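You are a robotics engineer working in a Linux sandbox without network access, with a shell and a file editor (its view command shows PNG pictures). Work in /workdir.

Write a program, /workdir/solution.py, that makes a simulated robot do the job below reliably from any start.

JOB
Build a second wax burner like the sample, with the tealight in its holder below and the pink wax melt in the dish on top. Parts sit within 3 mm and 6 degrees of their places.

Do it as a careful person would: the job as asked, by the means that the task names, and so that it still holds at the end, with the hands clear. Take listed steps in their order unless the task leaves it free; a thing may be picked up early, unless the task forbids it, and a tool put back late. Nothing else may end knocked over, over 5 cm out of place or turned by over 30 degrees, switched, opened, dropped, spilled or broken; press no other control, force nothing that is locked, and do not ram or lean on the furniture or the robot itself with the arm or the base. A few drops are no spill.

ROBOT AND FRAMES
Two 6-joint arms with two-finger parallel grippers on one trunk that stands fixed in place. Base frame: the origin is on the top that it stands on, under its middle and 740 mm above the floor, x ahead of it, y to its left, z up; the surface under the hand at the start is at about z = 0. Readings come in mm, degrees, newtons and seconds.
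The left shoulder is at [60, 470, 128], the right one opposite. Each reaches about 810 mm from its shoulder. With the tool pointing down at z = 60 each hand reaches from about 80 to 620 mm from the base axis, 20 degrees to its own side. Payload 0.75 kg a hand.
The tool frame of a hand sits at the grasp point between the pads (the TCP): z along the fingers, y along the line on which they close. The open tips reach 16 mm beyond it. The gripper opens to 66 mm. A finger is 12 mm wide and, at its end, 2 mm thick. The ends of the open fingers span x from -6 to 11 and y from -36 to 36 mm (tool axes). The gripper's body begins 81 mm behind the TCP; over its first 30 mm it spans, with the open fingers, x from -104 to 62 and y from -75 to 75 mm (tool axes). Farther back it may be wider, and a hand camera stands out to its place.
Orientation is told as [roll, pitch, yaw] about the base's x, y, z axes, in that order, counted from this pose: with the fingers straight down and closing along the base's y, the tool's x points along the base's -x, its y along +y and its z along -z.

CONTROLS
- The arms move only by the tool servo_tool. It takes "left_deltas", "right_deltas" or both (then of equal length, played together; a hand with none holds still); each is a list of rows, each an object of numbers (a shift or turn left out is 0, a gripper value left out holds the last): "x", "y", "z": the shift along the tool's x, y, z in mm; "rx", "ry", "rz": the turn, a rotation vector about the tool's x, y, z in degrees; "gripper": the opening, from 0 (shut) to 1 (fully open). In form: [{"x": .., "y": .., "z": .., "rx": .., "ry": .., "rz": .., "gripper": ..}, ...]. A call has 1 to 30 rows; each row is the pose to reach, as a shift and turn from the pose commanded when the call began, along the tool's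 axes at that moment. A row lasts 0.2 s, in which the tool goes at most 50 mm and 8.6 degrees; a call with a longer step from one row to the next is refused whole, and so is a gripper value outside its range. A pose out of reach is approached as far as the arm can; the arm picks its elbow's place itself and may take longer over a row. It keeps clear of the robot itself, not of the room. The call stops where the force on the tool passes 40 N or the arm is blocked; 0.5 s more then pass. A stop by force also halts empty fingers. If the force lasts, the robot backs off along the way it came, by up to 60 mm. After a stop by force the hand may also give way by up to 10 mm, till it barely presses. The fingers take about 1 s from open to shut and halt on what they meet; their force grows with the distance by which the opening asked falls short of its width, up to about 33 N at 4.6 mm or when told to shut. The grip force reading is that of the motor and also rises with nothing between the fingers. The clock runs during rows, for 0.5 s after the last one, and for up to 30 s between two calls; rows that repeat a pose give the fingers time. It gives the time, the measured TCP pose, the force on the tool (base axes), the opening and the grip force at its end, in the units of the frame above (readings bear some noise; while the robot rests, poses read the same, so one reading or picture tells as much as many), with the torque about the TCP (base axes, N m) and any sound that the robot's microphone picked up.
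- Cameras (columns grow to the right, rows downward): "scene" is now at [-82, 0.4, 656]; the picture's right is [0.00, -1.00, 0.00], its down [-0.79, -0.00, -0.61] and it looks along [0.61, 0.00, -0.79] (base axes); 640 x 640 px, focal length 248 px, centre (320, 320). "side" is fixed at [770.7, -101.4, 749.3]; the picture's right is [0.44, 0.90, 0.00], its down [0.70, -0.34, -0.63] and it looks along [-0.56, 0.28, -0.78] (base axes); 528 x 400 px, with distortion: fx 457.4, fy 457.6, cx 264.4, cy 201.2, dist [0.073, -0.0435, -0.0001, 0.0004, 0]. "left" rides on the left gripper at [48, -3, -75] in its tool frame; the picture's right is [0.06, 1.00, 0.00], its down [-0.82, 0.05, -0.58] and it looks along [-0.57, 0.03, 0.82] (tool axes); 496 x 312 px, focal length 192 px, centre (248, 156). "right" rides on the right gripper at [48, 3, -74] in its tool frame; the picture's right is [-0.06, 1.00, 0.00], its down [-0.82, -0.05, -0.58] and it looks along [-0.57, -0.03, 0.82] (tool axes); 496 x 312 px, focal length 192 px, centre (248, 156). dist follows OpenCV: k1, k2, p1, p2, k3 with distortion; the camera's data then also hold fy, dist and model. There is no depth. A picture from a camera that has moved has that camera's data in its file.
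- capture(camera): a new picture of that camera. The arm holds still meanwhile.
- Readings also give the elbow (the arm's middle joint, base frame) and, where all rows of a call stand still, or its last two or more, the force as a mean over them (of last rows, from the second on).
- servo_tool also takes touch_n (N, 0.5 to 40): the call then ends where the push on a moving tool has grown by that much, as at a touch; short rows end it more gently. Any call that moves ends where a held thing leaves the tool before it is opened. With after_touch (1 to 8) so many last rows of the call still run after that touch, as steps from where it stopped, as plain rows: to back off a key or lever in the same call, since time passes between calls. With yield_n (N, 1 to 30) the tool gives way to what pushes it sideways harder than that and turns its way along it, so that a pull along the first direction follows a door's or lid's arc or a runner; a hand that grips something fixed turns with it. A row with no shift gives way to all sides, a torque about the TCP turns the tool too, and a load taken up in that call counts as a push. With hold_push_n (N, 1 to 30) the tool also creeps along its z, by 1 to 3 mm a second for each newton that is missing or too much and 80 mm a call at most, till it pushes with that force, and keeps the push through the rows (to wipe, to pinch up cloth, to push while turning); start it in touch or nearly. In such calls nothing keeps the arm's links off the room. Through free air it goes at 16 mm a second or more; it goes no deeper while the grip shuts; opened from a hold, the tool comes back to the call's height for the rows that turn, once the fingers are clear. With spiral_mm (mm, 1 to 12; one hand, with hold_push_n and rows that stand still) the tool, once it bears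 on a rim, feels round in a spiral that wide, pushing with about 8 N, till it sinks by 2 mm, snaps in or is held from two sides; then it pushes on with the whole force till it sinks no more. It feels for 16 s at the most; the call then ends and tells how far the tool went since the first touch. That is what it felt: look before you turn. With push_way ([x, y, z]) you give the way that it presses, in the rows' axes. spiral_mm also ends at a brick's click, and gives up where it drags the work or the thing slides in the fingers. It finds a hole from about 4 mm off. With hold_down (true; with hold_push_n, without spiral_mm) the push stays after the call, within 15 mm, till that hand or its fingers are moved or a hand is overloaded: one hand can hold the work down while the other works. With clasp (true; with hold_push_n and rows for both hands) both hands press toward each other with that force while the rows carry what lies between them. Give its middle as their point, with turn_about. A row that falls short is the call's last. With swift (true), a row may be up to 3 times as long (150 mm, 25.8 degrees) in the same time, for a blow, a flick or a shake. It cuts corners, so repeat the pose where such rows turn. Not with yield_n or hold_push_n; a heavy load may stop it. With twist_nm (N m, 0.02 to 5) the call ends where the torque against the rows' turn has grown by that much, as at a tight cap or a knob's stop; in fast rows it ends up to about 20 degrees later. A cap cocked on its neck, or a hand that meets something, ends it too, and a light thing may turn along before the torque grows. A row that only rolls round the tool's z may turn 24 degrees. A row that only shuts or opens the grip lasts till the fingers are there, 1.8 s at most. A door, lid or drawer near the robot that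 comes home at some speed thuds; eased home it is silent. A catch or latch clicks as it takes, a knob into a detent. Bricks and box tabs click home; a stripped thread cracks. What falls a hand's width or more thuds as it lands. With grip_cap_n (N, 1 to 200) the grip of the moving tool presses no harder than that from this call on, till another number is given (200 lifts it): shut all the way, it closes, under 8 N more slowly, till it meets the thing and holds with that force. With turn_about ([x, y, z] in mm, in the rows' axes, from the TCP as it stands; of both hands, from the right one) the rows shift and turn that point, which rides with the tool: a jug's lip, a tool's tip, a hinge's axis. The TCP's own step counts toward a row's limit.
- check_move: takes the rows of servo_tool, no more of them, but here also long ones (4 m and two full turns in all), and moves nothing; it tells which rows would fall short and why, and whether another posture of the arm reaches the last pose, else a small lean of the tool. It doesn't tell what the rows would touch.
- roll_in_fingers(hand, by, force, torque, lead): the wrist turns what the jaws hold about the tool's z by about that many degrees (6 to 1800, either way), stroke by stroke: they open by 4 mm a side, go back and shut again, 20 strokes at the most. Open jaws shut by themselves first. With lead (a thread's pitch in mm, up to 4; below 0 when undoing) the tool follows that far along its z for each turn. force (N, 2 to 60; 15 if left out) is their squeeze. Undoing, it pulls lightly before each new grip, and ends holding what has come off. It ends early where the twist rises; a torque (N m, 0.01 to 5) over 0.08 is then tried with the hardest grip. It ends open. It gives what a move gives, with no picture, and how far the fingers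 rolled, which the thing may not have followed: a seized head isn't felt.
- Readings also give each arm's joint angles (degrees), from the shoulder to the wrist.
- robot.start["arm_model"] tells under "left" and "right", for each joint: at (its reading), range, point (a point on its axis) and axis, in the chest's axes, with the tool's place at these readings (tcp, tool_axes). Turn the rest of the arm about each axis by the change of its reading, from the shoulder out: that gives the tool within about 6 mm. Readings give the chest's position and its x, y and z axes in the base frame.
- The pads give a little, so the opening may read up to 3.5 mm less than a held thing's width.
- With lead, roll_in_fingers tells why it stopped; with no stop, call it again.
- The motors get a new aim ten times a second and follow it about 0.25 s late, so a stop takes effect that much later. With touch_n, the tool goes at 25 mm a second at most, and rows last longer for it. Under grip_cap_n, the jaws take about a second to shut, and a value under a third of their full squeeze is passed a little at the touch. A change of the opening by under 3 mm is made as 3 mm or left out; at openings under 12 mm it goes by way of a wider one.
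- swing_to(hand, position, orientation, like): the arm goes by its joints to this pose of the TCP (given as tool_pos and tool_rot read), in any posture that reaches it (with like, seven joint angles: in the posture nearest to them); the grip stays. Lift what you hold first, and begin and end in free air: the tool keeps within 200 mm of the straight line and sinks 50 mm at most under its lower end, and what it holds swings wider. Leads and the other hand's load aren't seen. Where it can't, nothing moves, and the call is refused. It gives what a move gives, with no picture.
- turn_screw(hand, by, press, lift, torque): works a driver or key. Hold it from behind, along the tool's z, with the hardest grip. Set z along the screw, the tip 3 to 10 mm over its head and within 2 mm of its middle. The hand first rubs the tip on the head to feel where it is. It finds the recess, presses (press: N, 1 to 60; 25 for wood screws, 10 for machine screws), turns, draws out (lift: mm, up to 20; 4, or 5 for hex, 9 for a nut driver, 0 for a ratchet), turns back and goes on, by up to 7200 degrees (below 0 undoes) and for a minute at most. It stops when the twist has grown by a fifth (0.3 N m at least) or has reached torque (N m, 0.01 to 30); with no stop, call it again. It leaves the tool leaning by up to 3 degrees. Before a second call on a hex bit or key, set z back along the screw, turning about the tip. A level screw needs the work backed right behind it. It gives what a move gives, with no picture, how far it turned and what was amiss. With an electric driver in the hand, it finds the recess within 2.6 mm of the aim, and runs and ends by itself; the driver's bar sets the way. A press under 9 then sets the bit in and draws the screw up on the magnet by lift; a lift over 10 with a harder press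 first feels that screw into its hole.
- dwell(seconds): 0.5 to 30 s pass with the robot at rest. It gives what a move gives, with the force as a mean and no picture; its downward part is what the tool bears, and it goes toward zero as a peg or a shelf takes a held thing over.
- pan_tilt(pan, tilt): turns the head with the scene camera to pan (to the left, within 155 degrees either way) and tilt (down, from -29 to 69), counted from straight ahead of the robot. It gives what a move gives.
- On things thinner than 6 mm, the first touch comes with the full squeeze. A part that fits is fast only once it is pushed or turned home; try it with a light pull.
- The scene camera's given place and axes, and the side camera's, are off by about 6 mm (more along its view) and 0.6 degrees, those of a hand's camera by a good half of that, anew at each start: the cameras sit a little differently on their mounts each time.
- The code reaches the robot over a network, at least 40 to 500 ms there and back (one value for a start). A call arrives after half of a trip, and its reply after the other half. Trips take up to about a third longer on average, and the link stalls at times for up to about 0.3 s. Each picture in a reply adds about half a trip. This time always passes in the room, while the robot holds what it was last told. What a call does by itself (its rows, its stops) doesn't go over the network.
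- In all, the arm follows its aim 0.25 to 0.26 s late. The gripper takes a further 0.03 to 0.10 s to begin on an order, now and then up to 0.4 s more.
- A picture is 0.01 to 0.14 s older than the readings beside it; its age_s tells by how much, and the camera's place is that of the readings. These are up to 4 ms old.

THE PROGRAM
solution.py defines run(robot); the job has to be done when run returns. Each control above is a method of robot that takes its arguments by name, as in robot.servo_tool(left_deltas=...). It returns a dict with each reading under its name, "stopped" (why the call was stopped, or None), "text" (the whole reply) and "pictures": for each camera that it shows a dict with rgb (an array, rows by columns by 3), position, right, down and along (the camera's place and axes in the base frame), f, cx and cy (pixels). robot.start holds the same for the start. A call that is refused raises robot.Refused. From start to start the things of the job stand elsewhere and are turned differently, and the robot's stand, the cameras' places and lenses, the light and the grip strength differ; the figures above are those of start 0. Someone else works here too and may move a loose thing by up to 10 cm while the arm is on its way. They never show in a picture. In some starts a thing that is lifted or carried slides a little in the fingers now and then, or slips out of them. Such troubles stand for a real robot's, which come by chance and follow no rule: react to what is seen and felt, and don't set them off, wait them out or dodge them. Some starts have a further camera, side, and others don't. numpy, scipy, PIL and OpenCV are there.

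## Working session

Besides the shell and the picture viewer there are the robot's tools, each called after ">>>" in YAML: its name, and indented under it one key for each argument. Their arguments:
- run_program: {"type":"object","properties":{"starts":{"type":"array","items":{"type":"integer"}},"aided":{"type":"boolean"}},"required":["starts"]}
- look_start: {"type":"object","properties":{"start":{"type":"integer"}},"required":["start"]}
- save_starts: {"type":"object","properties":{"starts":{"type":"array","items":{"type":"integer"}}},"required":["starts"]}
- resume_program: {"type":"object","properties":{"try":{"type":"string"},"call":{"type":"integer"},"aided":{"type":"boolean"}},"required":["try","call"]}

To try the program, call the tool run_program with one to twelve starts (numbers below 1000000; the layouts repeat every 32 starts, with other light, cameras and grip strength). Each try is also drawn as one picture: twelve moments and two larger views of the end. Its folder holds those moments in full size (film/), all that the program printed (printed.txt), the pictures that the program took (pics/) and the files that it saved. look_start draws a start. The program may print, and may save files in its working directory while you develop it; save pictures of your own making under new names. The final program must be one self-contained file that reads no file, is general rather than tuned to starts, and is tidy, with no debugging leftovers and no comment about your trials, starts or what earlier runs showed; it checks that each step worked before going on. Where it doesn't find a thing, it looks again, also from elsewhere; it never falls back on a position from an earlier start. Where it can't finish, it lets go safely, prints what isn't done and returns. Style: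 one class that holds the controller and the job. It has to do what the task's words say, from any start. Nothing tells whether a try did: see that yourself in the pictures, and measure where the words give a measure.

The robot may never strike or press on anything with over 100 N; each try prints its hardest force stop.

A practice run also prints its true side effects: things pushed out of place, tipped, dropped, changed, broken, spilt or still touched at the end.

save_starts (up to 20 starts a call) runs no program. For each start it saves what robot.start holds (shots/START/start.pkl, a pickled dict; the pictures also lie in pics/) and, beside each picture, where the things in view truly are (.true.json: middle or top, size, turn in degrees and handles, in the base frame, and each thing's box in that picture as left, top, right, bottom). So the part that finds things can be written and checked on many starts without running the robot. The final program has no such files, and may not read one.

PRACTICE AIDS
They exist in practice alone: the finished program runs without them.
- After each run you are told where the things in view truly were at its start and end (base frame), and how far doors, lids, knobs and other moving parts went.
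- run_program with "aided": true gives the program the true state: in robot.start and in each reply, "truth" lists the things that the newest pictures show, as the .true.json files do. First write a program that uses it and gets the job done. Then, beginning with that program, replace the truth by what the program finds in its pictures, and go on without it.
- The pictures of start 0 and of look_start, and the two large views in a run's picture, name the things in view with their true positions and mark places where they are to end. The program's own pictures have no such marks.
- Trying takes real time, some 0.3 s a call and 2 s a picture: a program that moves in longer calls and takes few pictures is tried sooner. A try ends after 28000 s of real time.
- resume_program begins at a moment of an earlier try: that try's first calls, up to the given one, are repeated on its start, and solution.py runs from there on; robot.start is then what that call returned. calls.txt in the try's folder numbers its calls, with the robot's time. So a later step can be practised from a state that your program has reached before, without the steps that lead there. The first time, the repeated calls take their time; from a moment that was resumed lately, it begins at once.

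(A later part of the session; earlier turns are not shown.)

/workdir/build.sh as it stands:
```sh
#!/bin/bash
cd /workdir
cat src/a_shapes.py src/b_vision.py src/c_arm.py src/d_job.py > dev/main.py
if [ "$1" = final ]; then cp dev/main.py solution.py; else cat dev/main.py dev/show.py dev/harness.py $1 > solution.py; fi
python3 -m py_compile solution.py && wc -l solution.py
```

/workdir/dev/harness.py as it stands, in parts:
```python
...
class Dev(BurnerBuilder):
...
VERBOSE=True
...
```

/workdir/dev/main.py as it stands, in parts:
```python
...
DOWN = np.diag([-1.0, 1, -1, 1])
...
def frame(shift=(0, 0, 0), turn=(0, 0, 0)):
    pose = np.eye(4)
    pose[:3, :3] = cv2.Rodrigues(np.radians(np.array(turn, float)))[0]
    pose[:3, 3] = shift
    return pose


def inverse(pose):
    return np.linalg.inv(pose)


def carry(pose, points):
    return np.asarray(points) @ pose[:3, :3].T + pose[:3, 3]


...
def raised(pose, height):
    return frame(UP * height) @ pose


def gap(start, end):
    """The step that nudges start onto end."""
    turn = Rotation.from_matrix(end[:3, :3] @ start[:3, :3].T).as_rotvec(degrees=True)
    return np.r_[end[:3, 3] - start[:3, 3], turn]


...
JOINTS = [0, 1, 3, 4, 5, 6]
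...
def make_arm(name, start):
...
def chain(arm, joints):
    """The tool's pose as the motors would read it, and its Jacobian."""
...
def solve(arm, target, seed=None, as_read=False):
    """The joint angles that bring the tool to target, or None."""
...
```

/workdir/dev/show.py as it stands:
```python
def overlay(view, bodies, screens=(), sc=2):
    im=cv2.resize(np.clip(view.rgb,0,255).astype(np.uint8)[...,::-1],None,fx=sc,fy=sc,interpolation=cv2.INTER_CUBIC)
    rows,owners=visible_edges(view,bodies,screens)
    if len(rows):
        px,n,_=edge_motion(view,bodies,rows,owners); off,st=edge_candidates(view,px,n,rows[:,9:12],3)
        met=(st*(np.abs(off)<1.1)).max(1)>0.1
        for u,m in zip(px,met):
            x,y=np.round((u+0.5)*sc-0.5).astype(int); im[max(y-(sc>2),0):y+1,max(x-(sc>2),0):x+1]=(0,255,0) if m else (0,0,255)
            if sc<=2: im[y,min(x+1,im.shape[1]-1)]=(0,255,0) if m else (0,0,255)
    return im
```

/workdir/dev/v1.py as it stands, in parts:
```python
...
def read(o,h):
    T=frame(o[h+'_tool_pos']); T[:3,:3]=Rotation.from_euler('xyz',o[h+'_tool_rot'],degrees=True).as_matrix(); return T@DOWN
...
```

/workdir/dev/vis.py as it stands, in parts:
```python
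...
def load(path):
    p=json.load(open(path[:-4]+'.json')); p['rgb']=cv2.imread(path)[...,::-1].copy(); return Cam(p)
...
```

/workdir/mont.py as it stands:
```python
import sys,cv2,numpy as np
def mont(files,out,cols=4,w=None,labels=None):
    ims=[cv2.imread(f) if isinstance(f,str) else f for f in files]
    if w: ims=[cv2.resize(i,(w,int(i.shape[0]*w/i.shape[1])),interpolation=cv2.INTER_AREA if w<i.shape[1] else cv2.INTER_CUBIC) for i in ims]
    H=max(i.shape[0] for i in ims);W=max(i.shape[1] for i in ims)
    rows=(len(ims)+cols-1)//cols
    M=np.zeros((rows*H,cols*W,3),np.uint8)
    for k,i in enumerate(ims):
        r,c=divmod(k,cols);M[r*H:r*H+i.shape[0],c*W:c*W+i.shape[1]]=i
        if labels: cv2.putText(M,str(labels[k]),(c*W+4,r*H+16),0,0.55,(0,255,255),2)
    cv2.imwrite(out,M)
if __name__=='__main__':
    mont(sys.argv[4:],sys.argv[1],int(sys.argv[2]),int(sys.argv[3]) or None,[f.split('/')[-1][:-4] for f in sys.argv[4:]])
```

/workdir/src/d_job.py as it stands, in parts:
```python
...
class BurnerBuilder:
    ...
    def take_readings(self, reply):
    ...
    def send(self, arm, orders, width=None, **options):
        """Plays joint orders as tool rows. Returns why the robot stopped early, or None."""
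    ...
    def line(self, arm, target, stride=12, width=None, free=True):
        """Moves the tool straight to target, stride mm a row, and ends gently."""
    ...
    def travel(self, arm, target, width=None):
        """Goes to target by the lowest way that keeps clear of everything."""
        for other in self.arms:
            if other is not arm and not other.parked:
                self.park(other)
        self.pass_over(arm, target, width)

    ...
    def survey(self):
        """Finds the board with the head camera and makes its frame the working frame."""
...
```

```bash
cd /workdir; cut -c1-250 runs/006_start0/printed.txt | head -125; ls runs/006_start0
```

```text
  [1] survey<survey n=2 miss [-0.  -0.  -0.1  0.  -0.1  0. ] F [1.1 0.1 1.3]
  [2] pass_over<park n=8 miss [ 0.   0.4 -0.8 -0.6  0.1  0. ] F [ 2.6 -0.8  1.4]
  [3] survey<survey n=4 miss [ 1.   0.2 -3.3 -0.4  0.1 -0.1] F [3.1 6.9 3.6]
  [4] pass_over<park n=24 miss [-2.3 -2.6 -1.2  1.2 -0.  -0.1] F [1.6 0.5 1.8]
  search dish True [-299.5  136.7   -0. ] ax(-0.0,-0.0) yaw -0.0 0.96/120
  search holder True [-58.1 -62.7   8.3] ax(-0.0,0.1) yaw 0.0 0.98/92
  search melt True [-245.   -59.6    9.1] ax(-0.0,0.0) yaw 0.0 0.92/75
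  search tealight True [-274.5   12.9    9.2] ax(0.0,0.1) yaw -0.0 1.00/60
kit [408.6 185.    0. ] ax(-0.0,0.0) yaw 86.3
== holder 5 11.7
  plan holder left cost 1 q [40.4 43.  61.6 -0.1 75.4  6.6] lean 0 spot None 0.0s
  [6] pass_over<travel n=15 miss [-1.9  0.9 -1.  -0.  -0.5  0.2] F [-2.8  2.4 -1.5]
  [7] grip 30 -> 30.0 force 0.1
  [9] grip 66.0 -> 66.0 force 0.1
  mount left [ 47.6  -4.5 -77.2]
  [11] look left introduce tool [  3.   38.  191.5] w 66.0 corr [ 6.4 -0.3  2.3  1.7  0.6 -0.1] err [ 6.4 -0.3  2.3  1.7  0.6 -0.1] hits 588/643 base:0.98/182 leg 2:0.70/98 leg 3:0.78/98 ring:0.99/89
        holder  at [-58.1 -62.7   8.3] ax(-0.0,0.1) yaw 0.0 seat miss [ -58.1 -101.2  -14.8   -0.1   -0.     0. ]
  plan holder left cost 1 q [41.6 43.2 61.7 -1.6 74.1 -6.9] lean 0 spot None 0.0s
  [12] pass_over<travel n=8 miss [-0.8 -0.2 -1.8  0.3 -0.1 -0.3] F [-4.   3.9 -1. ]
  [13] look left sight tool [-61.4 -65.8 130.9] w 66.0 corr [-0.  -0.6  0.8 -0.2 -0.1 -0. ] err [ 6.3 -0.8  3.2  1.5  0.5 -0.3] hits 224/233 ring:0.94/158
        holder  at [-58.1 -62.7   8.3] ax(-0.0,0.1) yaw 0.0 seat miss [ -58.1 -101.2  -14.8   -0.1   -0.     0. ]
  search holder True [-58.1 -61.6  10. ] ax(0.0,0.0) yaw -0.0 1.00/81
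  plan holder left cost 1 q [41.6 42.8 62.1 -1.3 74.1 -6.9] lean 0 spot None 0.0s
  [14] pass_over<travel n=4 miss [ 0.7  0.5 -2.2  0.1 -0.2 -0.2] F [ 1.3 -1.1 -0.1]
  [15] look left pick tool [-59.6 -64.1  73.1] w 66.0 corr [ 0.2 -0.7 -0.7  0.1  0.2  0.1] err [ 6.5 -1.5  2.5  1.6  0.7  0.1] hits 217/220 holder:0.99/83 ring:0.97/72
        holder  at [-58.  -61.5  10. ] ax(0.0,0.0) yaw 0.0 seat miss [ -58.  -100.   -13.1   -0.     0.     0. ]
  [16] line<settle n=3 miss [ 0.6 -0.5  2.8 -0.3  0.3  0.1] F [1.2 0.5 1.3]
  [17] line<settle n=2 miss [ 0.3  0.6 -1.   0.2 -0.1  0.1] F [-4.   3.7 -0.3]
  [18] look left pick tool [-59.9 -63.2  53.3] w 66.0 corr [ 0.3  0.2  0.2  0.1 -0.   0. ] err [ 6.8 -1.3  2.7  1.7  0.6  0.2] hits 188/191 holder:0.98/83 ring:0.98/49
        holder  at [-57.8 -61.5   9.9] ax(0.0,0.1) yaw -0.0 seat miss [ -57.8 -100.   -13.2   -0.1    0.     0. ]
  [19] line<settle n=3 miss [-0.9 -1.1  1.4 -0.1 -0.1  0.2] F [0.3 0.5 2. ]
  [20] line<settle n=2 miss [-0.4  1.  -3.3  0.2  0.   0.2] F [ 4.1 -3.2 -1.1]
  [21] line<settle n=2 miss [-0.1  0.8 -0.9  0.2 -0.1  0.2] F [-0.4 -0.7 -2. ]
  [22] look left pick tool [-60.2 -63.4  32.4] w 66.0 corr [ 0.2 -0.2 -0.1  0.1 -0.   0. ] err [ 7.  -1.5  2.6  1.7  0.6  0.3] hits 153/170 holder:0.80/83 ring:1.00/34
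        holder  at [-57.7 -61.3   9.7] ax(0.1,0.3) yaw 0.0 seat miss [-57.7 -99.8 -13.4  -0.3   0.1   0. ]
  [23] grip 0 -> 45.4 force 33.0
  [24] line<pick n=6 miss [ 1.   1.2 -5.2  0.2 -0.2 -0.2] F [ 0.2 -0.8 -2.1]
  [25] look left check_load tool [-58.9 -62.8  52.4] w 45.4 corr [-0.1  0.3  0.2  0.1  0.   0. ] err [ 6.9 -1.2  2.8  1.8  0.6  0.2] hits 146/168 holder:0.73/83 ring:1.00/48
        holder held [ -1.9  -0.1 -24.9] ax(-1.8,0.1) yaw 135.1 at [-57.5 -61.2  27.6] ax(1.1,0.8) yaw -0.2 seat miss [-57.5 -99.7   4.5  -0.8   1.1   0. ]
  [26] pass_over<travel n=9 miss [ 0.1 -0.1  3.4 -0.3  0.1  0.1] F [0.6 0.6 0.6]
  [27] look left check_load tool [-1.7 36.  70. ] w 45.4 corr [ 0.  -0.5 -0.4  0.4 -0.1 -0. ] err [ 6.9 -1.7  2.5  2.1  0.4  0.5] hits 315/344 base:0.96/111 holder:0.75/83 leg 3:0.88/17 ring:1.00/21
        holder held [ -1.5   0.1 -24.3] ax(-3.0,-0.6) yaw 135.0 at [-0.  37.5 45.7] ax(0.3,1.3) yaw 0.1 seat miss [-0.3 -0.5 22.6 -1.3  0.3  0. ]
  [28] line<settle n=3 miss [ 0.2  0.6 -0.  -0.   0.3 -0.1] F [-1.2 -0.4  1.5]
  [29] line<settle n=2 miss [ 0.6  0.4 -1.1 -0.2 -0.  -0. ] F [-1.4  2.6 -0.8]
  [30] line<settle n=2 miss [-0.2  0.9 -1.8  0.2  0.1 -0.1] F [-2.9  2.5 -0.6]
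  [31] line<settle n=2 miss [-0.3  0.  -0.7 -0.1 -0.1 -0.1] F [ 0.7 -0.5 -2. ]
  [32] look left check_load tool [-1.6 35.6 53.6] w 45.4 corr [ 0.3 -0.4  0.1  0.   0.  -0.1] err [ 7.1 -2.1  2.5  2.1  0.4  0.5] hits 283/310 base:0.94/112 holder:0.76/83 ring:1.00/21
        holder held [ -1.6  -0.  -24.1] ax(-2.9,-0.1) yaw 135.0 at [ 0.3 37.8 29.7] ax(0.2,-0.3) yaw -0.1 seat miss [-0.2 -0.1  6.6  0.3  0.2 -0. ]
  [33] line<put n=4 miss [-0.2 -0.8  3.2  0.   0.1  0.2] F [-1.3  0.9  9.6]
  [34] look left check_load tool [-1.6 35.2 46.1] w 45.4 corr [ 0.1  0.2 -0.1 -0.1  0.  -0. ] err [ 7.2 -2.   2.4  2.1  0.4  0.5] hits 267/305 base:0.87/117 holder:0.76/83 ring:1.00/21
        holder held [ -1.7   0.  -24.1] ax(-2.9,-0.3) yaw 135.0 at [ 0.5 37.3 22.2] ax(-0.0,0.1) yaw 0.1 seat miss [-0.1 -0.6 -1.  -0.1 -0.   0. ]
  [35] grip 56 -> 56.2 force 0.0
  [36] line<release n=4 miss [ 0.3  0.2 -1.5  0.2 -0.3  0. ] F [ 0.2 -0.2 -2.1]
  [37] line<release n=4 miss [-0.5 -0.9  1.8 -0.1 -0.   0.1] F [ 2.9 -1.8 -1.4]
  [38] look left release tool [-5.5 34.9 88.1] w 66.0 corr [-0.2  0.   0.1  0.   0.1  0. ] err [ 7.  -1.9  2.5  2.1  0.6  0.4] hits 415/429 base:0.94/126 holder:1.00/82 leg 3:0.88/26 ring:0.99/67
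        holder  at [ 0.9 37.8 23. ] ax(-0.0,0.5) yaw 0.1 seat miss [ 0.6 -0.  -0.2 -0.5 -0.  -0. ]
The holder is in place.
== tealight 38 53.5
  plan tealight left cost 26 q [61.  51.3 48.8 -0.8 56.7 -2.8] lean 22 spot None 0.6s
  [39] pass_over<travel n=13 miss [-1.5  1.5 -5.6  0.3 -0.7 -0. ] F [-2.2  5.2 -0.3]
  [40] look left sight tool [-241.1   33.1  120.9] w 66.0 corr [ 1.4 -0.8 -1.3 -0.3 -0.  -0. ] err [ 8.4 -2.8  1.1  1.9 -0.1 -0.2] hits 66/66 
        tealight  at [-274.5   12.9    9.2] ax(0.0,0.1) yaw -0.0 seat miss [-275.4  -24.9  -17.7   -0.1    0.    -0. ]
  search tealight True [-274.7   12.9    7.8] ax(-0.2,-0.1) yaw -0.0 1.00/60
  search dish True [-299.1  137.3   -0.2] ax(-0.0,0.0) yaw -0.0 1.00/82
  search melt True [-245.4  -60.8   10. ] ax(0.1,0.3) yaw -0.0 0.79/66
  plan tealight left cost 27 q [61.1 52.  47.4 -0.6 57.8 -2.7] lean 22 spot None 0.6s
  [41] pass_over<travel n=4 miss [ 1.5 -1.1 -1.1 -0.3 -0.2 -0.1] F [-4.   4.8 -0.3]
  [42] look left pick tool [-259.3   19.8   69.2] w 58.0 corr [ 0.3  0.1 -0.1 -0.1  0.3  0.1] err [ 8.7 -2.7  1.   1.7  0.2  0. ] hits 183/201 tealight:1.00/60 dish:0.94/50 melt:0.67/46
        tealight  at [-274.9   12.6    7.4] ax(-0.4,-0.2) yaw 0.0 seat miss [-275.8  -25.3  -19.5    0.2   -0.4    0. ]
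  [43] line<settle n=3 miss [ 0.1 -0.9  0.5 -0.  -0.1 -0.3] F [-3.6  5.5 -0.1]
  [44] look left pick tool [-268.2   15.5   50. ] w 58.0 corr [ 0.2  0.  -0.2 -0.1  0.1  0.1] err [ 8.9 -2.7  0.9  1.7  0.3  0.1] hits 157/173 tealight:1.00/60 dish:0.94/33 melt:0.65/40
        tealight  at [-275.    12.6    7.3] ax(-0.5,-0.3) yaw 0.0 seat miss [-275.9  -25.2  -19.7    0.3   -0.5    0. ]
  [45] line<settle n=3 miss [-0.2 -1.2 -0.1 -0.  -0.  -0.1] F [-2.4  5.9  0.5]
  [46] line<settle n=2 miss [ 0.6 -0.4 -3.   0.1 -0.2 -0.1] F [ 2.7 -5.5 -1.3]
  [47] line<settle n=2 miss [ 1.5  0.3 -4.6  0.2 -0.4 -0.1] F [ 2.  -3.  -0.7]
  [48] line<settle n=2 miss [ 1.   0.2 -1.6  0.1 -0.2 -0.1] F [ 2.7 -4.1 -1.4]
  [49] look left pick tool [-273.4   13.2   31.4] w 58.0 corr [-0.3 -0.2 -0.2 -0.   0.1  0.1] err [ 8.6 -2.9  0.7  1.7  0.3  0.2] hits 106/117 tealight:1.00/60 melt:0.58/26
        tealight  at [-275.3   12.6    7.3] ax(-0.6,-0.4) yaw 0.0 seat miss [-276.1  -25.2  -19.7    0.4   -0.6    0. ]
  [50] line<settle n=2 miss [ 0.8  0.3  1.7  0.1 -0.1 -0. ] F [-4.2  5.6 -0.2]
  [51] line<settle n=2 miss [-2.  -1.3  2.8 -0.4  0.7 -0.1] F [ 0.7 -1.3  1.9]
  [52] line<settle n=2 miss [ 1.9  1.2 -5.   0.2 -0.3  0. ] F [ 1.4 -0.3 -0.6]
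  [53] line<settle n=2 miss [ 1.2  0.8 -0.3  0.1 -0.3  0. ] F [-2.   4.7 -0.9]
  [54] grip 0 -> 37.1 force 8.8
  [55] line<pick n=7 miss [-0.4  0.3 -0.   0.1 -0.  -0.2] F [-0.6  0.8 -1.6]
  [56] look left check_load tool [-275.5   13.1   69.3] w 37.1 corr [-0.1  0.   0.   0.1 -0.  -0.1] err [ 8.5 -2.9  0.8  1.8  0.3 -0.1] hits 154/184 tealight:0.82/49 dish:0.84/32 melt:0.78/73
        tealight held [-10.5  -0.1 -26.6] ax(22.2,0.9) yaw 148.0 at [-275.4   13.3   40.7] ax(-0.4,-1.5) yaw -0.5 seat miss [-276.3  -24.5   13.7    1.5   -0.4    0. ]
  [57] pass_over<travel n=16 miss [ 0.3  0.5  4.2 -0.3  0.9  0.4] F [0.3 0.4 1.5]
  [58] look left check_load tool [ 0.8 38.7 88.8] w 37.1 corr [-0.3 -0.1  0.1  0.4 -0.1 -0.3] err [ 8.2 -2.9  0.8  1.8  0.5  0.5] hits 320/325 base:0.99/85 holder:1.00/37 tealight:0.95/55 ring:1.00/34
        tealight held [-12.3  -0.2 -23.9] ax(23.3,0.4) yaw 147.8 at [ 2.3 40.3 62. ] ax(-0.4,-0.5) yaw 15.3 seat miss [ 1.2  2.2 35.1  0.5 -0.4 -0. ]
  [59] line<settle n=3 miss [ 0.4  0.2 -0.   0.  -0.4  0.1] F [ 0.2 -0.5  1.2]
  [60] line<settle n=2 miss [-0.7  0.7 -0.3  0.1  0.1 -0. ] F [-0.2 -1.6  0.9]
  [61] line<settle n=2 miss [ 0.9  1.2  1.3 -0.  -0.1 -0.1] F [ 0.8 -1.5 -2.7]
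  [62] line<settle n=2 miss [ 0.6  0.4 -1.   0.2 -0.   0.2] F [-1.9  1.6 -0.3]
  [63] look left check_load tool [ 0.8 36.9 69.5] w 37.1 corr [ 0.4 -0.3 -0.2  0.  -0.  -0. ] err [ 8.6 -3.2  0.6  1.8  0.4  0.6] hits 271/278 base:0.98/84 holder:0.97/35 tealight:0.93/56
        tealight held [-12.8  -0.1 -23.1] ax(23.9,0.0) yaw 147.8 at [ 2.7 38.8 43.2] ax(-0.7,-0.4) yaw 15.6 seat miss [ 1.4  0.7 16.4  0.4 -0.7  0. ]
  [64] line<settle n=2 miss [ 0.2 -0.2  1.5 -0.4  0.  -0.1] F [ 2.5 -3.3 -1.1]
  [65] line<settle n=2 miss [ 0.3  0.7 -1.1  0.  -0.2 -0.2] F [-2.4  2.   0.2]
  [66] line<settle n=2 miss [ 0.6  0.5 -0.2  0.1 -0.3 -0.1] F [-0.9 -0.7 -1.8]
  [67] line<settle n=2 miss [-0.9 -0.2  0.8 -0.3  0.2 -0.3] F [ 1.4 -2.8 -1.3]
  [68] look left check_load tool [-1.2 36.1 71.2] w 37.1 corr [-0.1 -0.   0.3 -0.   0.  -0. ] err [ 8.5 -3.2  0.8  1.8  0.4  0.6] hits 272/284 base:0.96/85 holder:0.92/36 tealight:0.91/57
        tealight held [-12.9  -0.  -22.8] ax(24.1,-0.3) yaw 147.8 at [ 0.5 37.9 45.1] ax(-0.1,0.4) yaw 15.4 seat miss [-0.5 -0.3 18.4 -0.4 -0.1  0. ]
  [69] line<put n=5 miss [-1.  -0.5  3.3 -0.3  0.3 -0.2] F [-3.5  1.1  8.3]
  [70] look left check_load tool [-1.4 35.7 61.6] w 36.9 corr [ 0.2 -0.  -0.5 -0.   0.   0. ] err [ 8.7 -3.2  0.3  1.7  0.4  0.6] hits 248/259 base:0.98/85 holder:1.00/33 tealight:0.85/60
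        tealight held [-11.8  -0.2 -21.8] ax(15.1,-0.2) yaw 149.2 at [-0.4 37.1 36.9] ax(6.7,6.5) yaw 14.8 seat miss [-0.9 -0.6 10.3 -6.6  6.7 -0. ]
  [71] grip 42 -> 41.9 force 0.1
  [72] line<release n=3 miss [ 0.6  0.4 -0.5  0.2 -0.  -0.2] F [ 0.5 -0.2 -1.9]
  [73] line<release n=4 miss [ 1.2 -0.5 -0.2  0.2  0.1  0.6] F [ 1.3 -1.9 -1.5]
  [74] look left release tool [ 7.3 43.6 97.7] w 65.9 corr [-0.6  0.3  0.2  0.  -0.1 -0. ] err [ 8.1 -3.   0.6  1.8  0.5  0.4] hits 484/505 base:0.96/126 holder:1.00/39 tealight:0.85/60 leg 3:0.88/25 ring:0.98/66 melt:0.96/68
        tealight  at [-0.9 37.3 32.5] ax(11.8,8.1) yaw 14.5 seat miss [-1.  -0.4  5.8 -8.2 11.9 -0. ]
  plan tealight left cost 1 q [ 41.7  11.2 111.2   4.3  42.9   4.6] lean 0 spot None 0.0s
  [75] pass_over<travel n=5 miss [ 0.6  1.1 -1.3  0.3 -0.  -0.3] F [-2.8  1.6 -0.4]
  [76] look left pick tool [10.4 45.4 96. ] w 57.9 corr [-0.9  0.9  1.1 -0.1 -0.   0.1] err [ 7.1 -2.   1.7  1.8  0.6  0.3] hits 458/486 base:0.93/135 holder:1.00/41 tealight:0.95/60 leg 2:0.68/37 leg 3:0.87/31 ring:1.00/50
        tealight  at [-3.2 36.2 32.7] ax(18.2,10.2) yaw 14.1 seat miss [ -3.2  -1.5   6.1 -10.4  18.4  -0. ]
  [77] line<settle n=3 miss [-1.6 -1.3  0.2 -0.3 -0.   0.1] F [-0.2 -1.   1.5]
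  [78] line<settle n=2 miss [ 1.1 -0.1  1.7 -0.  -0.  -0. ] F [ 2.3 -3.1 -1. ]
  [79] line<settle n=2 miss [-0.3  0.4 -0.3 -0.1  0.3  0.1] F [0.  0.6 0.8]
  [80] look left pick tool [ 8.4 40.7 74. ] w 57.9 corr [-0.1 -0.6  0.4  0.1 -0.1 -0.1] err [ 7.  -2.7  1.9  1.8  0.6  0.3] hits 411/419 base:0.98/114 holder:0.97/36 tealight:0.95/60 ring:1.00/61
        tealight  at [-3.  34.9 33.9] ax(18.3,14.7) yaw 13.1 seat miss [ -2.8  -2.6   7.4 -15.   18.6   0. ]
  [81] line<settle n=3 miss [ 1.7  0.1 -0.2  0.2  0.   0.3] F [0.4 0.1 0.8]
  [82] line<settle n=2 miss [ 0.3  0.7 -0.9  0.3 -0.   0.2] F [-1.1  1.7 -0.2]
  [83] look left pick tool [ 4.6 38.8 57.1] w 57.9 corr [ 0.8 -0.5 -0.6  0.  -0.   0. ] err [ 7.8 -3.2  1.1  1.8  0.4  0.5] hits 334/342 base:0.96/94 holder:0.92/36 tealight:1.00/60 ring:0.98/51
        tealight  at [-1.9 35.8 34.5] ax(17.3,13.4) yaw 13.5 seat miss [ -1.9  -1.8   8.  -13.6  17.5  -0. ]
  [84] line<settle n=2 miss [ 0.1  0.6 -0.8  0.3 -0.3  0.1] F [-1.3  2.7  0.1]
  [85] grip 0 -> 41.0 force 9.9
  [86] grip 58 -> 57.9 force 0.1
L011.jpg
L013.jpg
L015.jpg
L018.jpg
L022.jpg
L025.jpg
L027.jpg
L032.jpg
L034.jpg
L038.jpg
L040.jpg
L042.jpg
L044.jpg
L049.jpg
L056.jpg
L058.jpg
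L063.jpg
L068.jpg
L070.jpg
L074.jpg
L076.jpg
L080.jpg
L083.jpg
calls.txt
dump.pkl
film
film.png
pics
printed.txt
solution.py
```

```bash
cd /workdir; cat > dev/m.py <<'E'
# usage: m.py run n1 n2 ... [-c x,y,w,h] [-r] [-k cols] [-w width]  -> pics/z.png
import sys,glob,cv2; sys.path.insert(0,'/workdir')
from mont import mont
a=sys.argv[1:]; o={}
for k in ('-c','-k','-w'):
    if k in a: i=a.index(k); o[k]=a[i+1]; del a[i:i+2]
raw='-r' in a
if raw: a.remove('-r')
ims=[];lab=[]
for n in a:
    if not n.isdigit() or len(ims)==0 and 'd' not in o: o['d']=sorted(glob.glob(f'/workdir/runs/{n}*'))[0]; continue
    d=o['d']; n=int(n)
    if raw:
        f=[x for x in glob.glob(f'{d}/pics/{n:03d}_*.png')][0]; im=cv2.resize(cv2.imread(f),None,fx=2,fy=2,interpolation=cv2.INTER_CUBIC)
    else: im=cv2.imread(f'{d}/L{n:03d}.jpg')
    if '-c' in o: x,y,w,h=[2*int(v) for v in o['-c'].split(',')]; im=im[y:y+h,x:x+w]
    ims.append(im); lab.append(n)
mont(ims,'/workdir/pics/z.png',int(o.get('-k',3)),int(o.get('-w',520)),lab)
E
python3 dev/m.py 006 22 32 38 56 68 70 74 83 -c 130,10,240,190 -k 4 -w 450
```

```text
(no output)
```

View /workdir/pics/z.png

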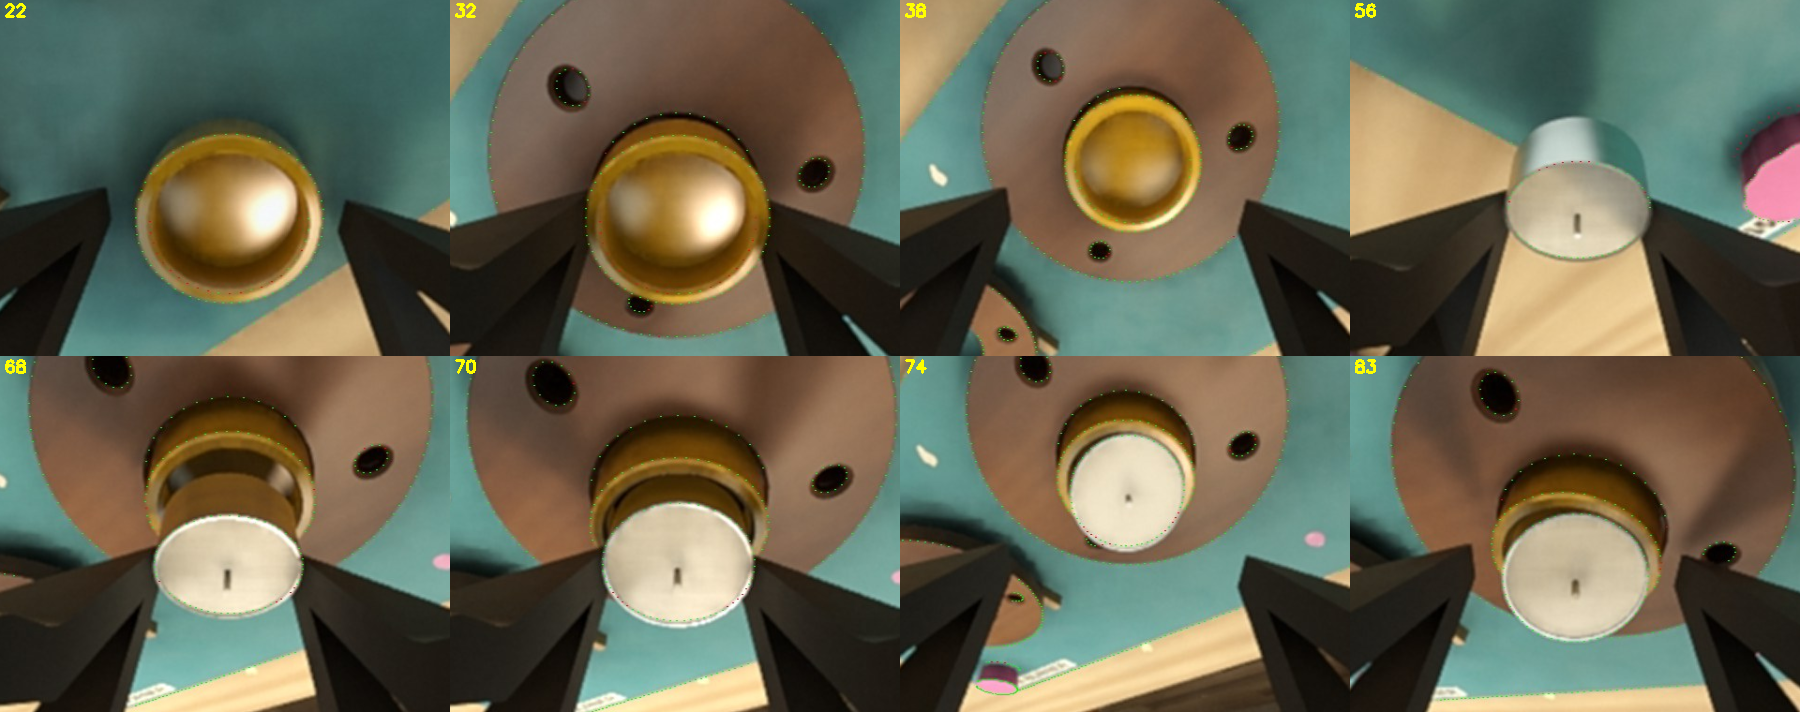

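```bash
cd /workdir; cat > dev/j1.py <<'E'
import sys,pickle,glob; sys.path[:0]=['.','dev']
exec(open('dev/main.py').read())
np.set_printoptions(precision=2,suppress=True,linewidth=220,floatmode='fixed',sign=' ')
def joints(run,h):
    d=glob.glob(f'runs/{run}*')[0]; s=int(d.split('start')[1])
    D,log,room=pickle.load(open(d+'/dump.pkl','rb'))[:3]
    st=pickle.load(open(f'shots/{s%32}/start.pkl','rb'))
    arm=make_arm(h,st); order=arm.zero; q=arm.zero; out=[]
    for n,(k,a,o) in enumerate(log,1):
        if k!='servo_tool' or h+'_deltas' not in a: continue
        T0=chain(arm,order)[0]; os=[order]
        for r in a[h+'_deltas']: os.append(solve(arm,T0@frame([r[x] for x in 'xyz'],[r['r'+x] for x in 'xyz']),os[-1],True))
        T=frame(o[h+'_tool_pos']); T[:3,:3]=Rotation.from_euler('xyz',o[h+'_tool_rot'],degrees=True).as_matrix()
        q1=solve(arm,T@DOWN,np.array(o[h+'_joint angles'])[JOINTS],True)
        out.append((n,np.array(os),q,q1,o)); order=os[-1]; q=q1
    return arm,out
if __name__=='__main__':
    arm,out=joints(sys.argv[1],sys.argv[2])
    for n,os,q,q1,o in out: print(n,len(os)-1,'dcmd',(os[-1]-os[0])[[0,1,2,4]],'dq',(q1-q)[[0,1,2,4]],'lag',(os[-1]-q1)[[0,1,2,4]])
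E
python3 dev/j1.py 006 left | sed -n 7,62p
```

```text
14 6 dcmd [ -0.04   0.13  11.03 -10.92] dq [ -0.02   0.18  10.62 -10.78] lag [-0.20 -0.38  0.78 -0.58]
16 5 dcmd [ 0.69  0.82  2.30 -3.28] dq [ 0.01  0.31  2.58 -3.50] lag [ 0.47  0.13  0.50 -0.36]
17 4 dcmd [ 0.08  0.21 -0.63  0.34] dq [ 0.08  0.54 -0.25  0.32] lag [ 0.47 -0.19  0.11 -0.34]
19 5 dcmd [ 0.00  1.10  2.50 -3.52] dq [ 0.09  1.29  1.26 -2.88] lag [ 0.38 -0.38  1.35 -0.98]
20 4 dcmd [-0.61 -1.06  0.29 -0.18] dq [-0.01 -0.04  0.99 -0.82] lag [-0.22 -1.41  0.65 -0.34]
21 4 dcmd [-0.02 -0.17 -0.74  0.35] dq [ 0.00 -0.09 -0.30  0.48] lag [-0.24 -1.48  0.21 -0.47]
23 5 dcmd [ 0.00  0.00  0.00  0.00] dq [-0.05  0.03 -0.25  0.20] lag [-0.19 -1.51  0.47 -0.67]
24 8 dcmd [ 0.00 -1.26 -2.50  3.86] dq [ 0.00 -1.20 -1.48  2.98] lag [-0.20 -1.57 -0.56  0.22]
26 11 dcmd [  2.90 -20.74  36.30 -12.33] dq [  2.31 -22.49  34.86 -11.31] lag [ 0.39  0.19  0.88 -0.80]
28 5 dcmd [-0.95  1.91  0.22 -1.00] dq [-0.36  1.74  0.57 -1.35] lag [-0.21  0.36  0.53 -0.46]
29 4 dcmd [ 0.68  0.11 -0.82  0.39] dq [ 0.08  0.13  0.04 -0.09] lag [ 0.39  0.34 -0.32  0.02]
30 4 dcmd [ 0.00  0.03 -0.20  0.20] dq [ 0.00  0.21 -0.19  0.20] lag [ 0.39  0.16 -0.33  0.02]
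31 4 dcmd [ 0.00 -1.24 -0.08  0.08] dq [ 0.06 -0.05 -0.16  0.08] lag [ 0.33 -1.04 -0.25  0.02]
33 6 dcmd [ 0.25  2.09  1.74 -2.29] dq [ 0.09  0.64  0.55 -1.31] lag [ 0.48  0.41  0.94 -0.95]
35 2 dcmd [ 0.00  0.00  0.00  0.00] dq [ 0.36  0.09  0.15 -0.34] lag [ 0.12  0.32  0.79 -0.61]
36 6 dcmd [ 0.00 -2.19 -1.76  2.15] dq [ 0.05 -0.57 -0.90  1.86] lag [ 0.07 -1.30 -0.07 -0.32]
37 6 dcmd [ 0.00 -2.16 -3.17  5.33] dq [ 0.01 -2.48 -3.36  5.34] lag [ 0.06 -0.98  0.12 -0.33]
39 15 dcmd [ 16.86  19.92 -35.97  -7.72] dq [ 16.79  19.58 -36.43  -6.98] lag [ 0.13 -0.64  0.58 -1.07]
41 6 dcmd [-0.72  7.64 -4.06 -3.92] dq [-0.20  7.44 -3.54 -4.30] lag [-0.39 -0.43  0.07 -0.69]
43 5 dcmd [ 0.70  4.10 -4.01  0.79] dq [ 0.01  4.31 -4.60  0.90] lag [ 0.30 -0.65  0.66 -0.80]
45 5 dcmd [ 0.06  3.05 -2.72 -0.40] dq [ 0.02  3.24 -3.00 -0.03] lag [ 0.34 -0.84  0.95 -1.18]
46 4 dcmd [ 0.04 -1.31  0.92 -0.09] dq [ 0.03 -0.00  0.52 -0.31] lag [ 0.36 -2.14  1.36 -0.95]
47 4 dcmd [ 0.02 -0.13  0.00  0.33] dq [ 0.01 -0.10  0.46 -0.16] lag [ 0.37 -2.17  0.90 -0.47]
48 4 dcmd [ 0.02 -0.06 -0.75  0.09] dq [ 0.02 -0.21 -0.13  0.14] lag [ 0.37 -2.02  0.28 -0.52]
50 4 dcmd [ 0.01  1.50 -0.57  0.49] dq [ 0.01 -0.00 -0.69  0.80] lag [ 0.37 -0.51  0.41 -0.83]
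51 4 dcmd [-0.00  0.08 -0.03 -0.39] dq [ 0.02  0.10 -0.18 -0.83] lag [ 0.34 -0.53  0.55 -0.40]
52 4 dcmd [ 0.00  0.04  0.78  0.45] dq [-0.00  0.05  1.11  0.05] lag [ 0.35 -0.54  0.23  0.01]
53 4 dcmd [-0.00  0.02 -0.98  0.15] dq [ 0.04 -0.04 -0.80  0.74] lag [ 0.31 -0.47  0.05 -0.58]
54 5 dcmd [ 0.00  0.00  0.00  0.00] dq [ 0.00  0.26 -0.88  0.32] lag [ 0.31 -0.74  0.93 -0.89]
55 9 dcmd [ 0.00 -2.21 -5.24  6.02] dq [ 0.01 -0.80 -5.00  5.91] lag [ 0.30 -2.15  0.68 -0.77]
57 18 dcmd [-18.45 -45.80  76.62 -30.15] dq [-18.03 -48.21  76.91 -30.62] lag [-0.13  0.27  0.39 -0.30]
59 5 dcmd [-0.15  1.98  1.60 -4.21] dq [ 0.02  2.03  1.46 -3.82] lag [-0.30  0.22  0.54 -0.69]
60 4 dcmd [-0.09 -0.00  0.08 -0.21] dq [-0.06  0.01  0.15 -0.40] lag [-0.33  0.22  0.47 -0.50]
61 4 dcmd [-0.04 -1.37 -0.00  0.00] dq [-0.09 -0.42  0.21  0.19] lag [-0.28 -0.73  0.26 -0.69]
62 4 dcmd [-0.00  1.48 -0.62  0.01] dq [-0.05  0.42 -0.08 -0.22] lag [-0.23  0.33 -0.28 -0.46]
64 4 dcmd [-0.12 -1.43  1.04 -0.95] dq [-0.05 -0.46  0.48 -1.12] lag [-0.31 -0.65  0.28 -0.29]
65 4 dcmd [-0.02  1.37 -0.68  0.36] dq [ 0.04  0.35 -0.05  0.21] lag [-0.36  0.37 -0.35 -0.15]
66 4 dcmd [-0.02 -1.28 -0.04  0.00] dq [-0.04 -0.06 -0.16  0.32] lag [-0.34 -0.85 -0.23 -0.46]
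67 4 dcmd [-0.01  0.00  0.65 -0.29] dq [-0.00 -0.08  0.07 -0.57] lag [-0.35 -0.77  0.34 -0.18]
69 7 dcmd [-0.25  2.61  0.87 -2.19] dq [-0.27  1.07  0.70 -1.89] lag [-0.33  0.77  0.51 -0.48]
71 2 dcmd [ 0.00  0.00  0.00  0.00] dq [ 0.03  0.01 -0.00 -0.11] lag [-0.36  0.76  0.51 -0.37]
72 5 dcmd [ 0.00 -2.74 -1.56  2.18] dq [-0.10 -1.11 -0.75  2.08] lag [-0.26 -0.87 -0.29 -0.27]
73 6 dcmd [ 0.00 -4.64  0.89  4.38] dq [-0.19 -4.66  0.26  4.27] lag [-0.07 -0.85  0.35 -0.16]
75 7 dcmd [-1.27  5.80 -8.88 14.39] dq [-1.11  4.60 -8.11 14.44] lag [-0.23  0.35 -0.42 -0.21]
77 5 dcmd [ -2.37   0.34   6.59 -11.55] dq [ -2.14   0.53   5.64 -11.49] lag [-0.47  0.17  0.53 -0.27]
78 4 dcmd [-0.16 -1.41  0.21  0.42] dq [-0.33 -0.47  0.26  0.48] lag [-0.29 -0.77  0.48 -0.34]
79 4 dcmd [ 0.71  1.38  0.00 -0.39] dq [ 0.11  0.18  0.30 -0.70] lag [ 0.31  0.43  0.18 -0.03]
81 5 dcmd [ 1.84  0.85  3.50 -8.62] dq [ 1.63  0.79  3.38 -8.27] lag [ 0.52  0.48  0.30 -0.38]
82 4 dcmd [ 0.12  0.06 -0.74 -0.04] dq [ 0.23  0.18 -0.12  0.02] lag [ 0.41  0.36 -0.33 -0.44]
84 4 dcmd [ 0.14  0.35 -1.43  2.91] dq [ 0.22  0.44 -1.57  2.92] lag [ 0.33  0.28 -0.18 -0.45]
85 5 dcmd [ 0.00  0.00  0.00  0.00] dq [ 0.03  0.05 -0.21  0.06] lag [ 0.29  0.22  0.03 -0.52]
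86 2 dcmd [ 0.00  0.00  0.00  0.00] dq [-0.03  0.02  0.00 -0.41] lag [ 0.32  0.21  0.02 -0.11]
87 7 dcmd [-1.27 -7.53  0.67  6.12] dq [-0.67 -6.38  0.11  6.38] lag [-0.29 -0.94  0.58 -0.36]
88 19 dcmd [-37.58 -19.54 -15.48  55.38] dq [-37.97 -20.39 -13.96  54.70] lag [ 0.11 -0.10 -0.94  0.31]
```

```bash
cd /workdir; cat > dev/j2.py <<'E'
import sys,json; sys.path[:0]=['.','dev']
from j1 import *
arm,out=joints('006','left')
for n,os,q,q1,o in out:
    if not 38<n<70: continue
    T,J=chain(arm,q1); tau=J[:3].T@o['left_ft_force']*180/np.pi/1000+J[3:].T@o['left_torque']
    f=glob.glob(f'runs/006_start0/pics/{n+1:03d}_left.json'); c=''
    if f: p=json.load(open(f[0])); c=carry(inverse(T),p['position'])
    print(n,o['time'],'lag',(os[-1]-q1)[[0,1,2,4]],'tau',tau[[0,1,2,4]],'q',(np.array(o['left_joint angles'])[JOINTS]-q1)[[1,2,4]],c)
print(out[40][4]['text'])
E
python3 dev/j2.py; sed -n 50,56p runs/006_start0/calls.txt | cut -c1-400
```

```text
39 58.0 lag [ 0.13 -0.64  0.58 -1.07] tau [-0.31  0.27  1.31  1.10] q [-0.01 -0.05  0.09] [231.83 103.39 -99.44]
41 61.2 lag [-0.39 -0.43  0.07 -0.69] tau [ 0.67  0.56  1.51  1.16] q [ 0.05 -0.11  0.09] [ 234.81  101.54 -150.52]
43 63.0 lag [ 0.30 -0.65  0.66 -0.80] tau [ 0.28  0.61  1.54  1.25] q [ 0.04 -0.10  0.08] 
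45 64.8 lag [ 0.34 -0.84  0.95 -1.18] tau [-0.45  0.32  1.28  1.17] q [ 0.00 -0.10  0.11] 
46 66.2 lag [ 0.36 -2.14  1.36 -0.95] tau [ 0.24  0.20 -0.96 -1.07] q [ 0.00 -0.12  0.02] [ 219.52  101.27 -227.06]
47 67.6 lag [ 0.37 -2.17  0.90 -0.47] tau [-0.16  0.08 -0.59 -0.63] q [ 0.11 -0.08  0.08] 
48 69.0 lag [ 0.37 -2.02  0.28 -0.52] tau [-0.20  0.46 -0.57 -0.77] q [ 0.11 -0.15  0.14] 
50 70.7 lag [ 0.37 -0.51  0.41 -0.83] tau [ 0.63  0.72  1.59  1.24] q [ 0.12 -0.15  0.04] 
51 72.1 lag [ 0.34 -0.53  0.55 -0.40] tau [ 0.08 -1.33 -1.00 -0.37] q [ 0.12 -0.17  0.06] [  52.94   -2.22 -111.95]
52 73.5 lag [ 0.35 -0.54  0.23  0.01] tau [-0.67  0.28 -0.01 -0.15] q [ 0.07 -0.08  0.12] 
53 74.9 lag [ 0.31 -0.47  0.05 -0.58] tau [-0.35  1.09  1.52  1.04] q [ 0.11 -0.18  0.08] 
54 78.0 lag [ 0.31 -0.74  0.93 -0.89] tau [-0.73 -0.48  0.14  0.34] q [ 0.04 -0.20  0.16] [ 49.84  -2.33 -90.48]
55 80.4 lag [ 0.30 -2.15  0.68 -0.77] tau [ 0.12  1.04  0.74  0.25] q [ 0.15 -0.30  0.16] 
57 84.8 lag [-0.13  0.27  0.39 -0.30] tau [-0.22 -0.55 -0.41 -0.03] q [ 0.06 -0.01  0.08] 
59 86.7 lag [-0.30  0.22  0.54 -0.69] tau [ 0.05 -0.49 -0.52 -0.14] q [ 0.04  0.03 -0.11] 
60 88.1 lag [-0.33  0.22  0.47 -0.50] tau [ 0.55 -0.36 -0.55 -0.16] q [ 0.03 -0.02 -0.00] [-134.66 -160.69   41.56]
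61 89.5 lag [-0.28 -0.73  0.26 -0.69] tau [ 0.20  1.02  0.31 -0.10] q [ 0.05 -0.03  0.01] 
62 90.9 lag [-0.23  0.33 -0.28 -0.46] tau [ 0.12  0.28  0.97  0.48] q [ 0.03 -0.04 -0.07] 
64 92.5 lag [-0.31 -0.65  0.28 -0.29] tau [ 0.30  0.30 -0.99 -0.58] q [ 0.08 -0.03 -0.06] 
65 94.0 lag [-0.36  0.37 -0.35 -0.15] tau [ 0.06  0.02  0.95  0.47] q [ 0.04  0.02 -0.07] 
66 95.4 lag [-0.34 -0.85 -0.23 -0.46] tau [ 0.51  0.75  0.64  0.17] q [-0.00 -0.03  0.02] 
67 96.8 lag [-0.35 -0.77  0.34 -0.18] tau [ 0.50  0.34 -0.63 -0.45] q [-0.02  0.00 -0.11] 
69 99.0 lag [-0.33  0.77  0.51 -0.48] tau [ 0.66 -3.15 -1.38  0.07] q [ 0.10  0.00 -0.02] [-153.78 -161.04    4.33]
time: 90.9
left_tool_pos: [368.1, 179.9, 68.9]
left_tool_rot: [2.0, -24.1, -49.6]
left_ft_force: [-1.9, 1.6, -0.3]
left_mean force: [-1.95, 1.49, 0.2]
left_torque: [0.02, -0.01, -0.06]
left_width: 37.1
left_grip_force: 9.2
left_joint angles: [42.9, 6.5, 0.0, 117.6, 1.3, 31.7, -7.2]
left_elbow: [127.8, 407.1, 418.9]
right_tool_pos: [325.9, -474.1, 258.7]
right_tool_rot: [1.3, -0.2, -0.2]
right_ft_force: [-0.5, 0.1, -0.7]
right_mean force: [0.22, -0.14, 0.16]
right_torque: [0.02, -0.02, -0.03]
right_width: 66.0
right_grip_force: 0.0
right_joint angles: [-1.9, -17.5, 0.0, 102.5, 1.3, 94.9, -1.6]
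right_elbow: [26.1, -469.0, 432.2]
left joints allow a turn about the tool's z of: [170.0, -180.0]
chest position: [-0.0, -0.1, 128.0]
chest axes: [[1.0, 0.0, 0.0], [0.0, 1.0, 0.0], [0.0, 0.0, 1.0]]
head pan, tilt: [0.2, 52.6]
50 70.7 s servo_tool
51 72.1 s servo_tool
52 73.5 s servo_tool
53 74.9 s servo_tool
54 78.0 s servo_tool
55 80.4 s servo_tool
56 80.5 s capture
```

```bash
cd /workdir; grep -E "^(left|right) cmd" runs/005_start0/printed.txt | sed 's/tau.*\]//' | cut -c1-150 | head -34
```

```text
left cmd [ 2. -2.  2.  2.  2.  2.] lag [-0.24 -1.22  0.52  0.44  0.29 -0.4 ]  7.2
left cmd [-2.  2. -2. -2. -2. -2.] lag [-0.47  0.15 -0.55 -0.19  0.02 -0.68]  9.1
left cmd [ 2. -2.  2.  2.  2.  2.] lag [-0.   -0.85  0.04  0.23  0.47 -0.25]  10.9
left cmd [-2.  2. -2. -2. -2. -2.] lag [-0.86 -0.28 -0.12  0.05 -0.2  -1.19]  12.7
left cmd [-2.  2. -2. -2. -2. -2.] lag [-0.84 -0.33 -0.01  0.05 -0.25 -1.18]  14.3
left cmd [-2.  2. -2. -2. -2. -2.] lag [-0.83 -0.36  0.06  0.04 -0.16 -1.16]  16.9
left cmd [-1.7  1.7 -1.7 -1.7 -1.7 -1.7] lag [-0.53 -0.64  0.09  0.35  0.26 -0.87]  18.1
left cmd [-1.4  1.4 -1.4 -1.4 -1.4 -1.4] lag [-0.2  -0.95  0.27  0.33  0.16 -0.51]  19.3
left cmd [-1.1  1.1 -1.1 -1.1 -1.1 -1.1] lag [-0.23 -1.11  0.26  0.38  0.05 -0.5 ]  20.5
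left cmd [-0.8  0.8 -0.8 -0.8 -0.8 -0.8] lag [-0.08 -1.16  0.46  0.32  0.25 -0.31]  21.7
left cmd [-0.5  0.5 -0.5 -0.5 -0.5 -0.5] lag [-0.14 -1.34  0.7   0.37 -0.09 -0.33]  22.9
left cmd [-0.2  0.2 -0.2 -0.2 -0.2 -0.2] lag [-0.09 -1.25  0.58  0.1   0.06 -0.32]  24.1
left cmd [ 0.1 -0.1  0.1  0.1  0.1  0.1] lag [-0.06 -1.02  0.16  0.34  0.34 -0.28]  25.4
left cmd [ 0.4 -0.4  0.4  0.4  0.4  0.4] lag [-0.15 -1.18  0.26  0.37  0.12 -0.34]  26.6
left cmd [ 0.7 -0.7  0.7  0.7  0.7  0.7] lag [-0.17 -0.84 -0.04  0.44  0.44 -0.34]  27.8
left cmd [ 1. -1.  1.  1.  1.  1.] lag [-0.26 -1.06  0.14  0.32  0.21 -0.49]  29.0
left cmd [ 0.7 -0.7  0.7  0.7  0.7  0.7] lag [-0.53 -0.74 -0.15  0.23  0.09 -0.68]  30.2
left cmd [ 0.4 -0.4  0.4  0.4  0.4  0.4] lag [-0.77 -0.45 -0.22  0.21 -0.14 -0.95]  31.4
left cmd [ 0.1 -0.1  0.1  0.1  0.1  0.1] lag [-0.72 -0.13 -0.35  0.18  0.08 -0.83]  32.6
left cmd [-0.2  0.2 -0.2 -0.2 -0.2 -0.2] lag [-0.83  0.17 -0.56  0.08  0.2  -0.96]  33.9
left cmd [-0.5  0.5 -0.5 -0.5 -0.5 -0.5] lag [-0.7  -0.07 -0.23  0.14 -0.11 -0.77]  35.1
left cmd [-0.8  0.8 -0.8 -0.8 -0.8 -0.8] lag [-0.85  0.05 -0.44  0.03  0.19 -0.94]  36.3
left cmd [-1.1  1.1 -1.1 -1.1 -1.1 -1.1] lag [-0.75  0.06 -0.41  0.22 -0.04 -0.79]  37.5
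left cmd [ 2. -2.  2.  2.  2.  2.] lag [-0.15 -1.1   0.36  0.16  0.33 -0.38]  42.5
left cmd [-2.  2. -2. -2. -2. -2.] lag [-0.99  0.05 -0.4   0.12 -0.17 -1.04]  47.5
left cmd [ 2. -2.  2.  2.  2.  2.] lag [-0.25 -0.99  0.37  0.58  0.21 -0.52]  52.5
left cmd [-2.  2. -2. -2. -2. -2.] lag [-0.76 -0.25 -0.   -0.05  0.01 -0.78]  57.6
left cmd [0. 0. 0. 0. 0. 0.] lag [-0.42 -0.53  0.03  0.29  0.23 -0.55]  64.2
left cmd [0. 0. 0. 0. 0. 0.] lag [-0.49 -0.39 -0.04  0.15  0.29 -0.6 ]  70.8
left cmd [0. 0. 0. 0. 0. 0.] lag [-0.34 -0.37 -0.06  0.15  0.16 -0.55]  77.4
right cmd [ 2. -2.  2.  2.  2.  2.] lag [-0.05 -1.02 -0.21  0.21  0.6   0.09]  80.8
right cmd [-2.  2. -2. -2. -2. -2.] lag [-0.52  0.05 -0.97  0.11  0.12 -0.39]  82.7
right cmd [ 2. -2.  2.  2.  2.  2.] lag [-0.08 -1.08  0.06  0.27  0.18  0.05]  84.5
right cmd [-2.  2. -2. -2. -2. -2.] lag [-0.48 -0.13 -0.77 -0.11  0.16 -0.5 ]  86.3
```

```bash
cd /workdir; cat > dev/e1.py <<'E'

def run(robot):
    global VERBOSE; VERBOSE=False
    np.set_printoptions(precision=2,suppress=True,linewidth=220,floatmode='fixed',sign=' ')
    d=Dev(robot); d.survey(); arm=d.arms[0]
    T=frame((-200,60,110),(0,0,-145))@frame(turn=(0,-15,0))@DOWN
    d.travel(arm,T); print(arm.joints)
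    d.line(arm,raised(T,-20)); q0=arm.joints.copy(); o0=arm.order.copy(); p0=chain(arm,q0)[0]
    def rep(tag): print(tag,d.robot.last['time'],'dq',(arm.joints-q0)[[0,1,2,3,4]],'lag',(arm.order-arm.joints)[[0,1,2,4]],'dp',(gap(p0,chain(arm,arm.joints)[0])[:3])@p0[:3,:3])
    for i in range(10): d.send(arm,[arm.order]); rep('hold')
    for i in range(6): d.take_readings(d.robot.dwell(seconds=0.7)); rep('dwell')
    c=arm.joints+arm.slack[:,0]
    for i in range(8): d.send(arm,[c]); rep('centre')
    for i in range(3): d.send(arm,[c]*2,30); rep('g30'); d.send(arm,[c]*2,66); rep('g66')
    for holds in (0,2,8):
      for i in range(5):
        qs=[solve(arm,raised(p0,h),q0,True) for h in (10,20,20,20,15,10,5,0)]
        d.send(arm,[q+o0-q0 for q in qs]+[o0]*holds); rep(f'down{holds}')
E
./build.sh dev/e1.py
```

```text
1287 solution.py
```

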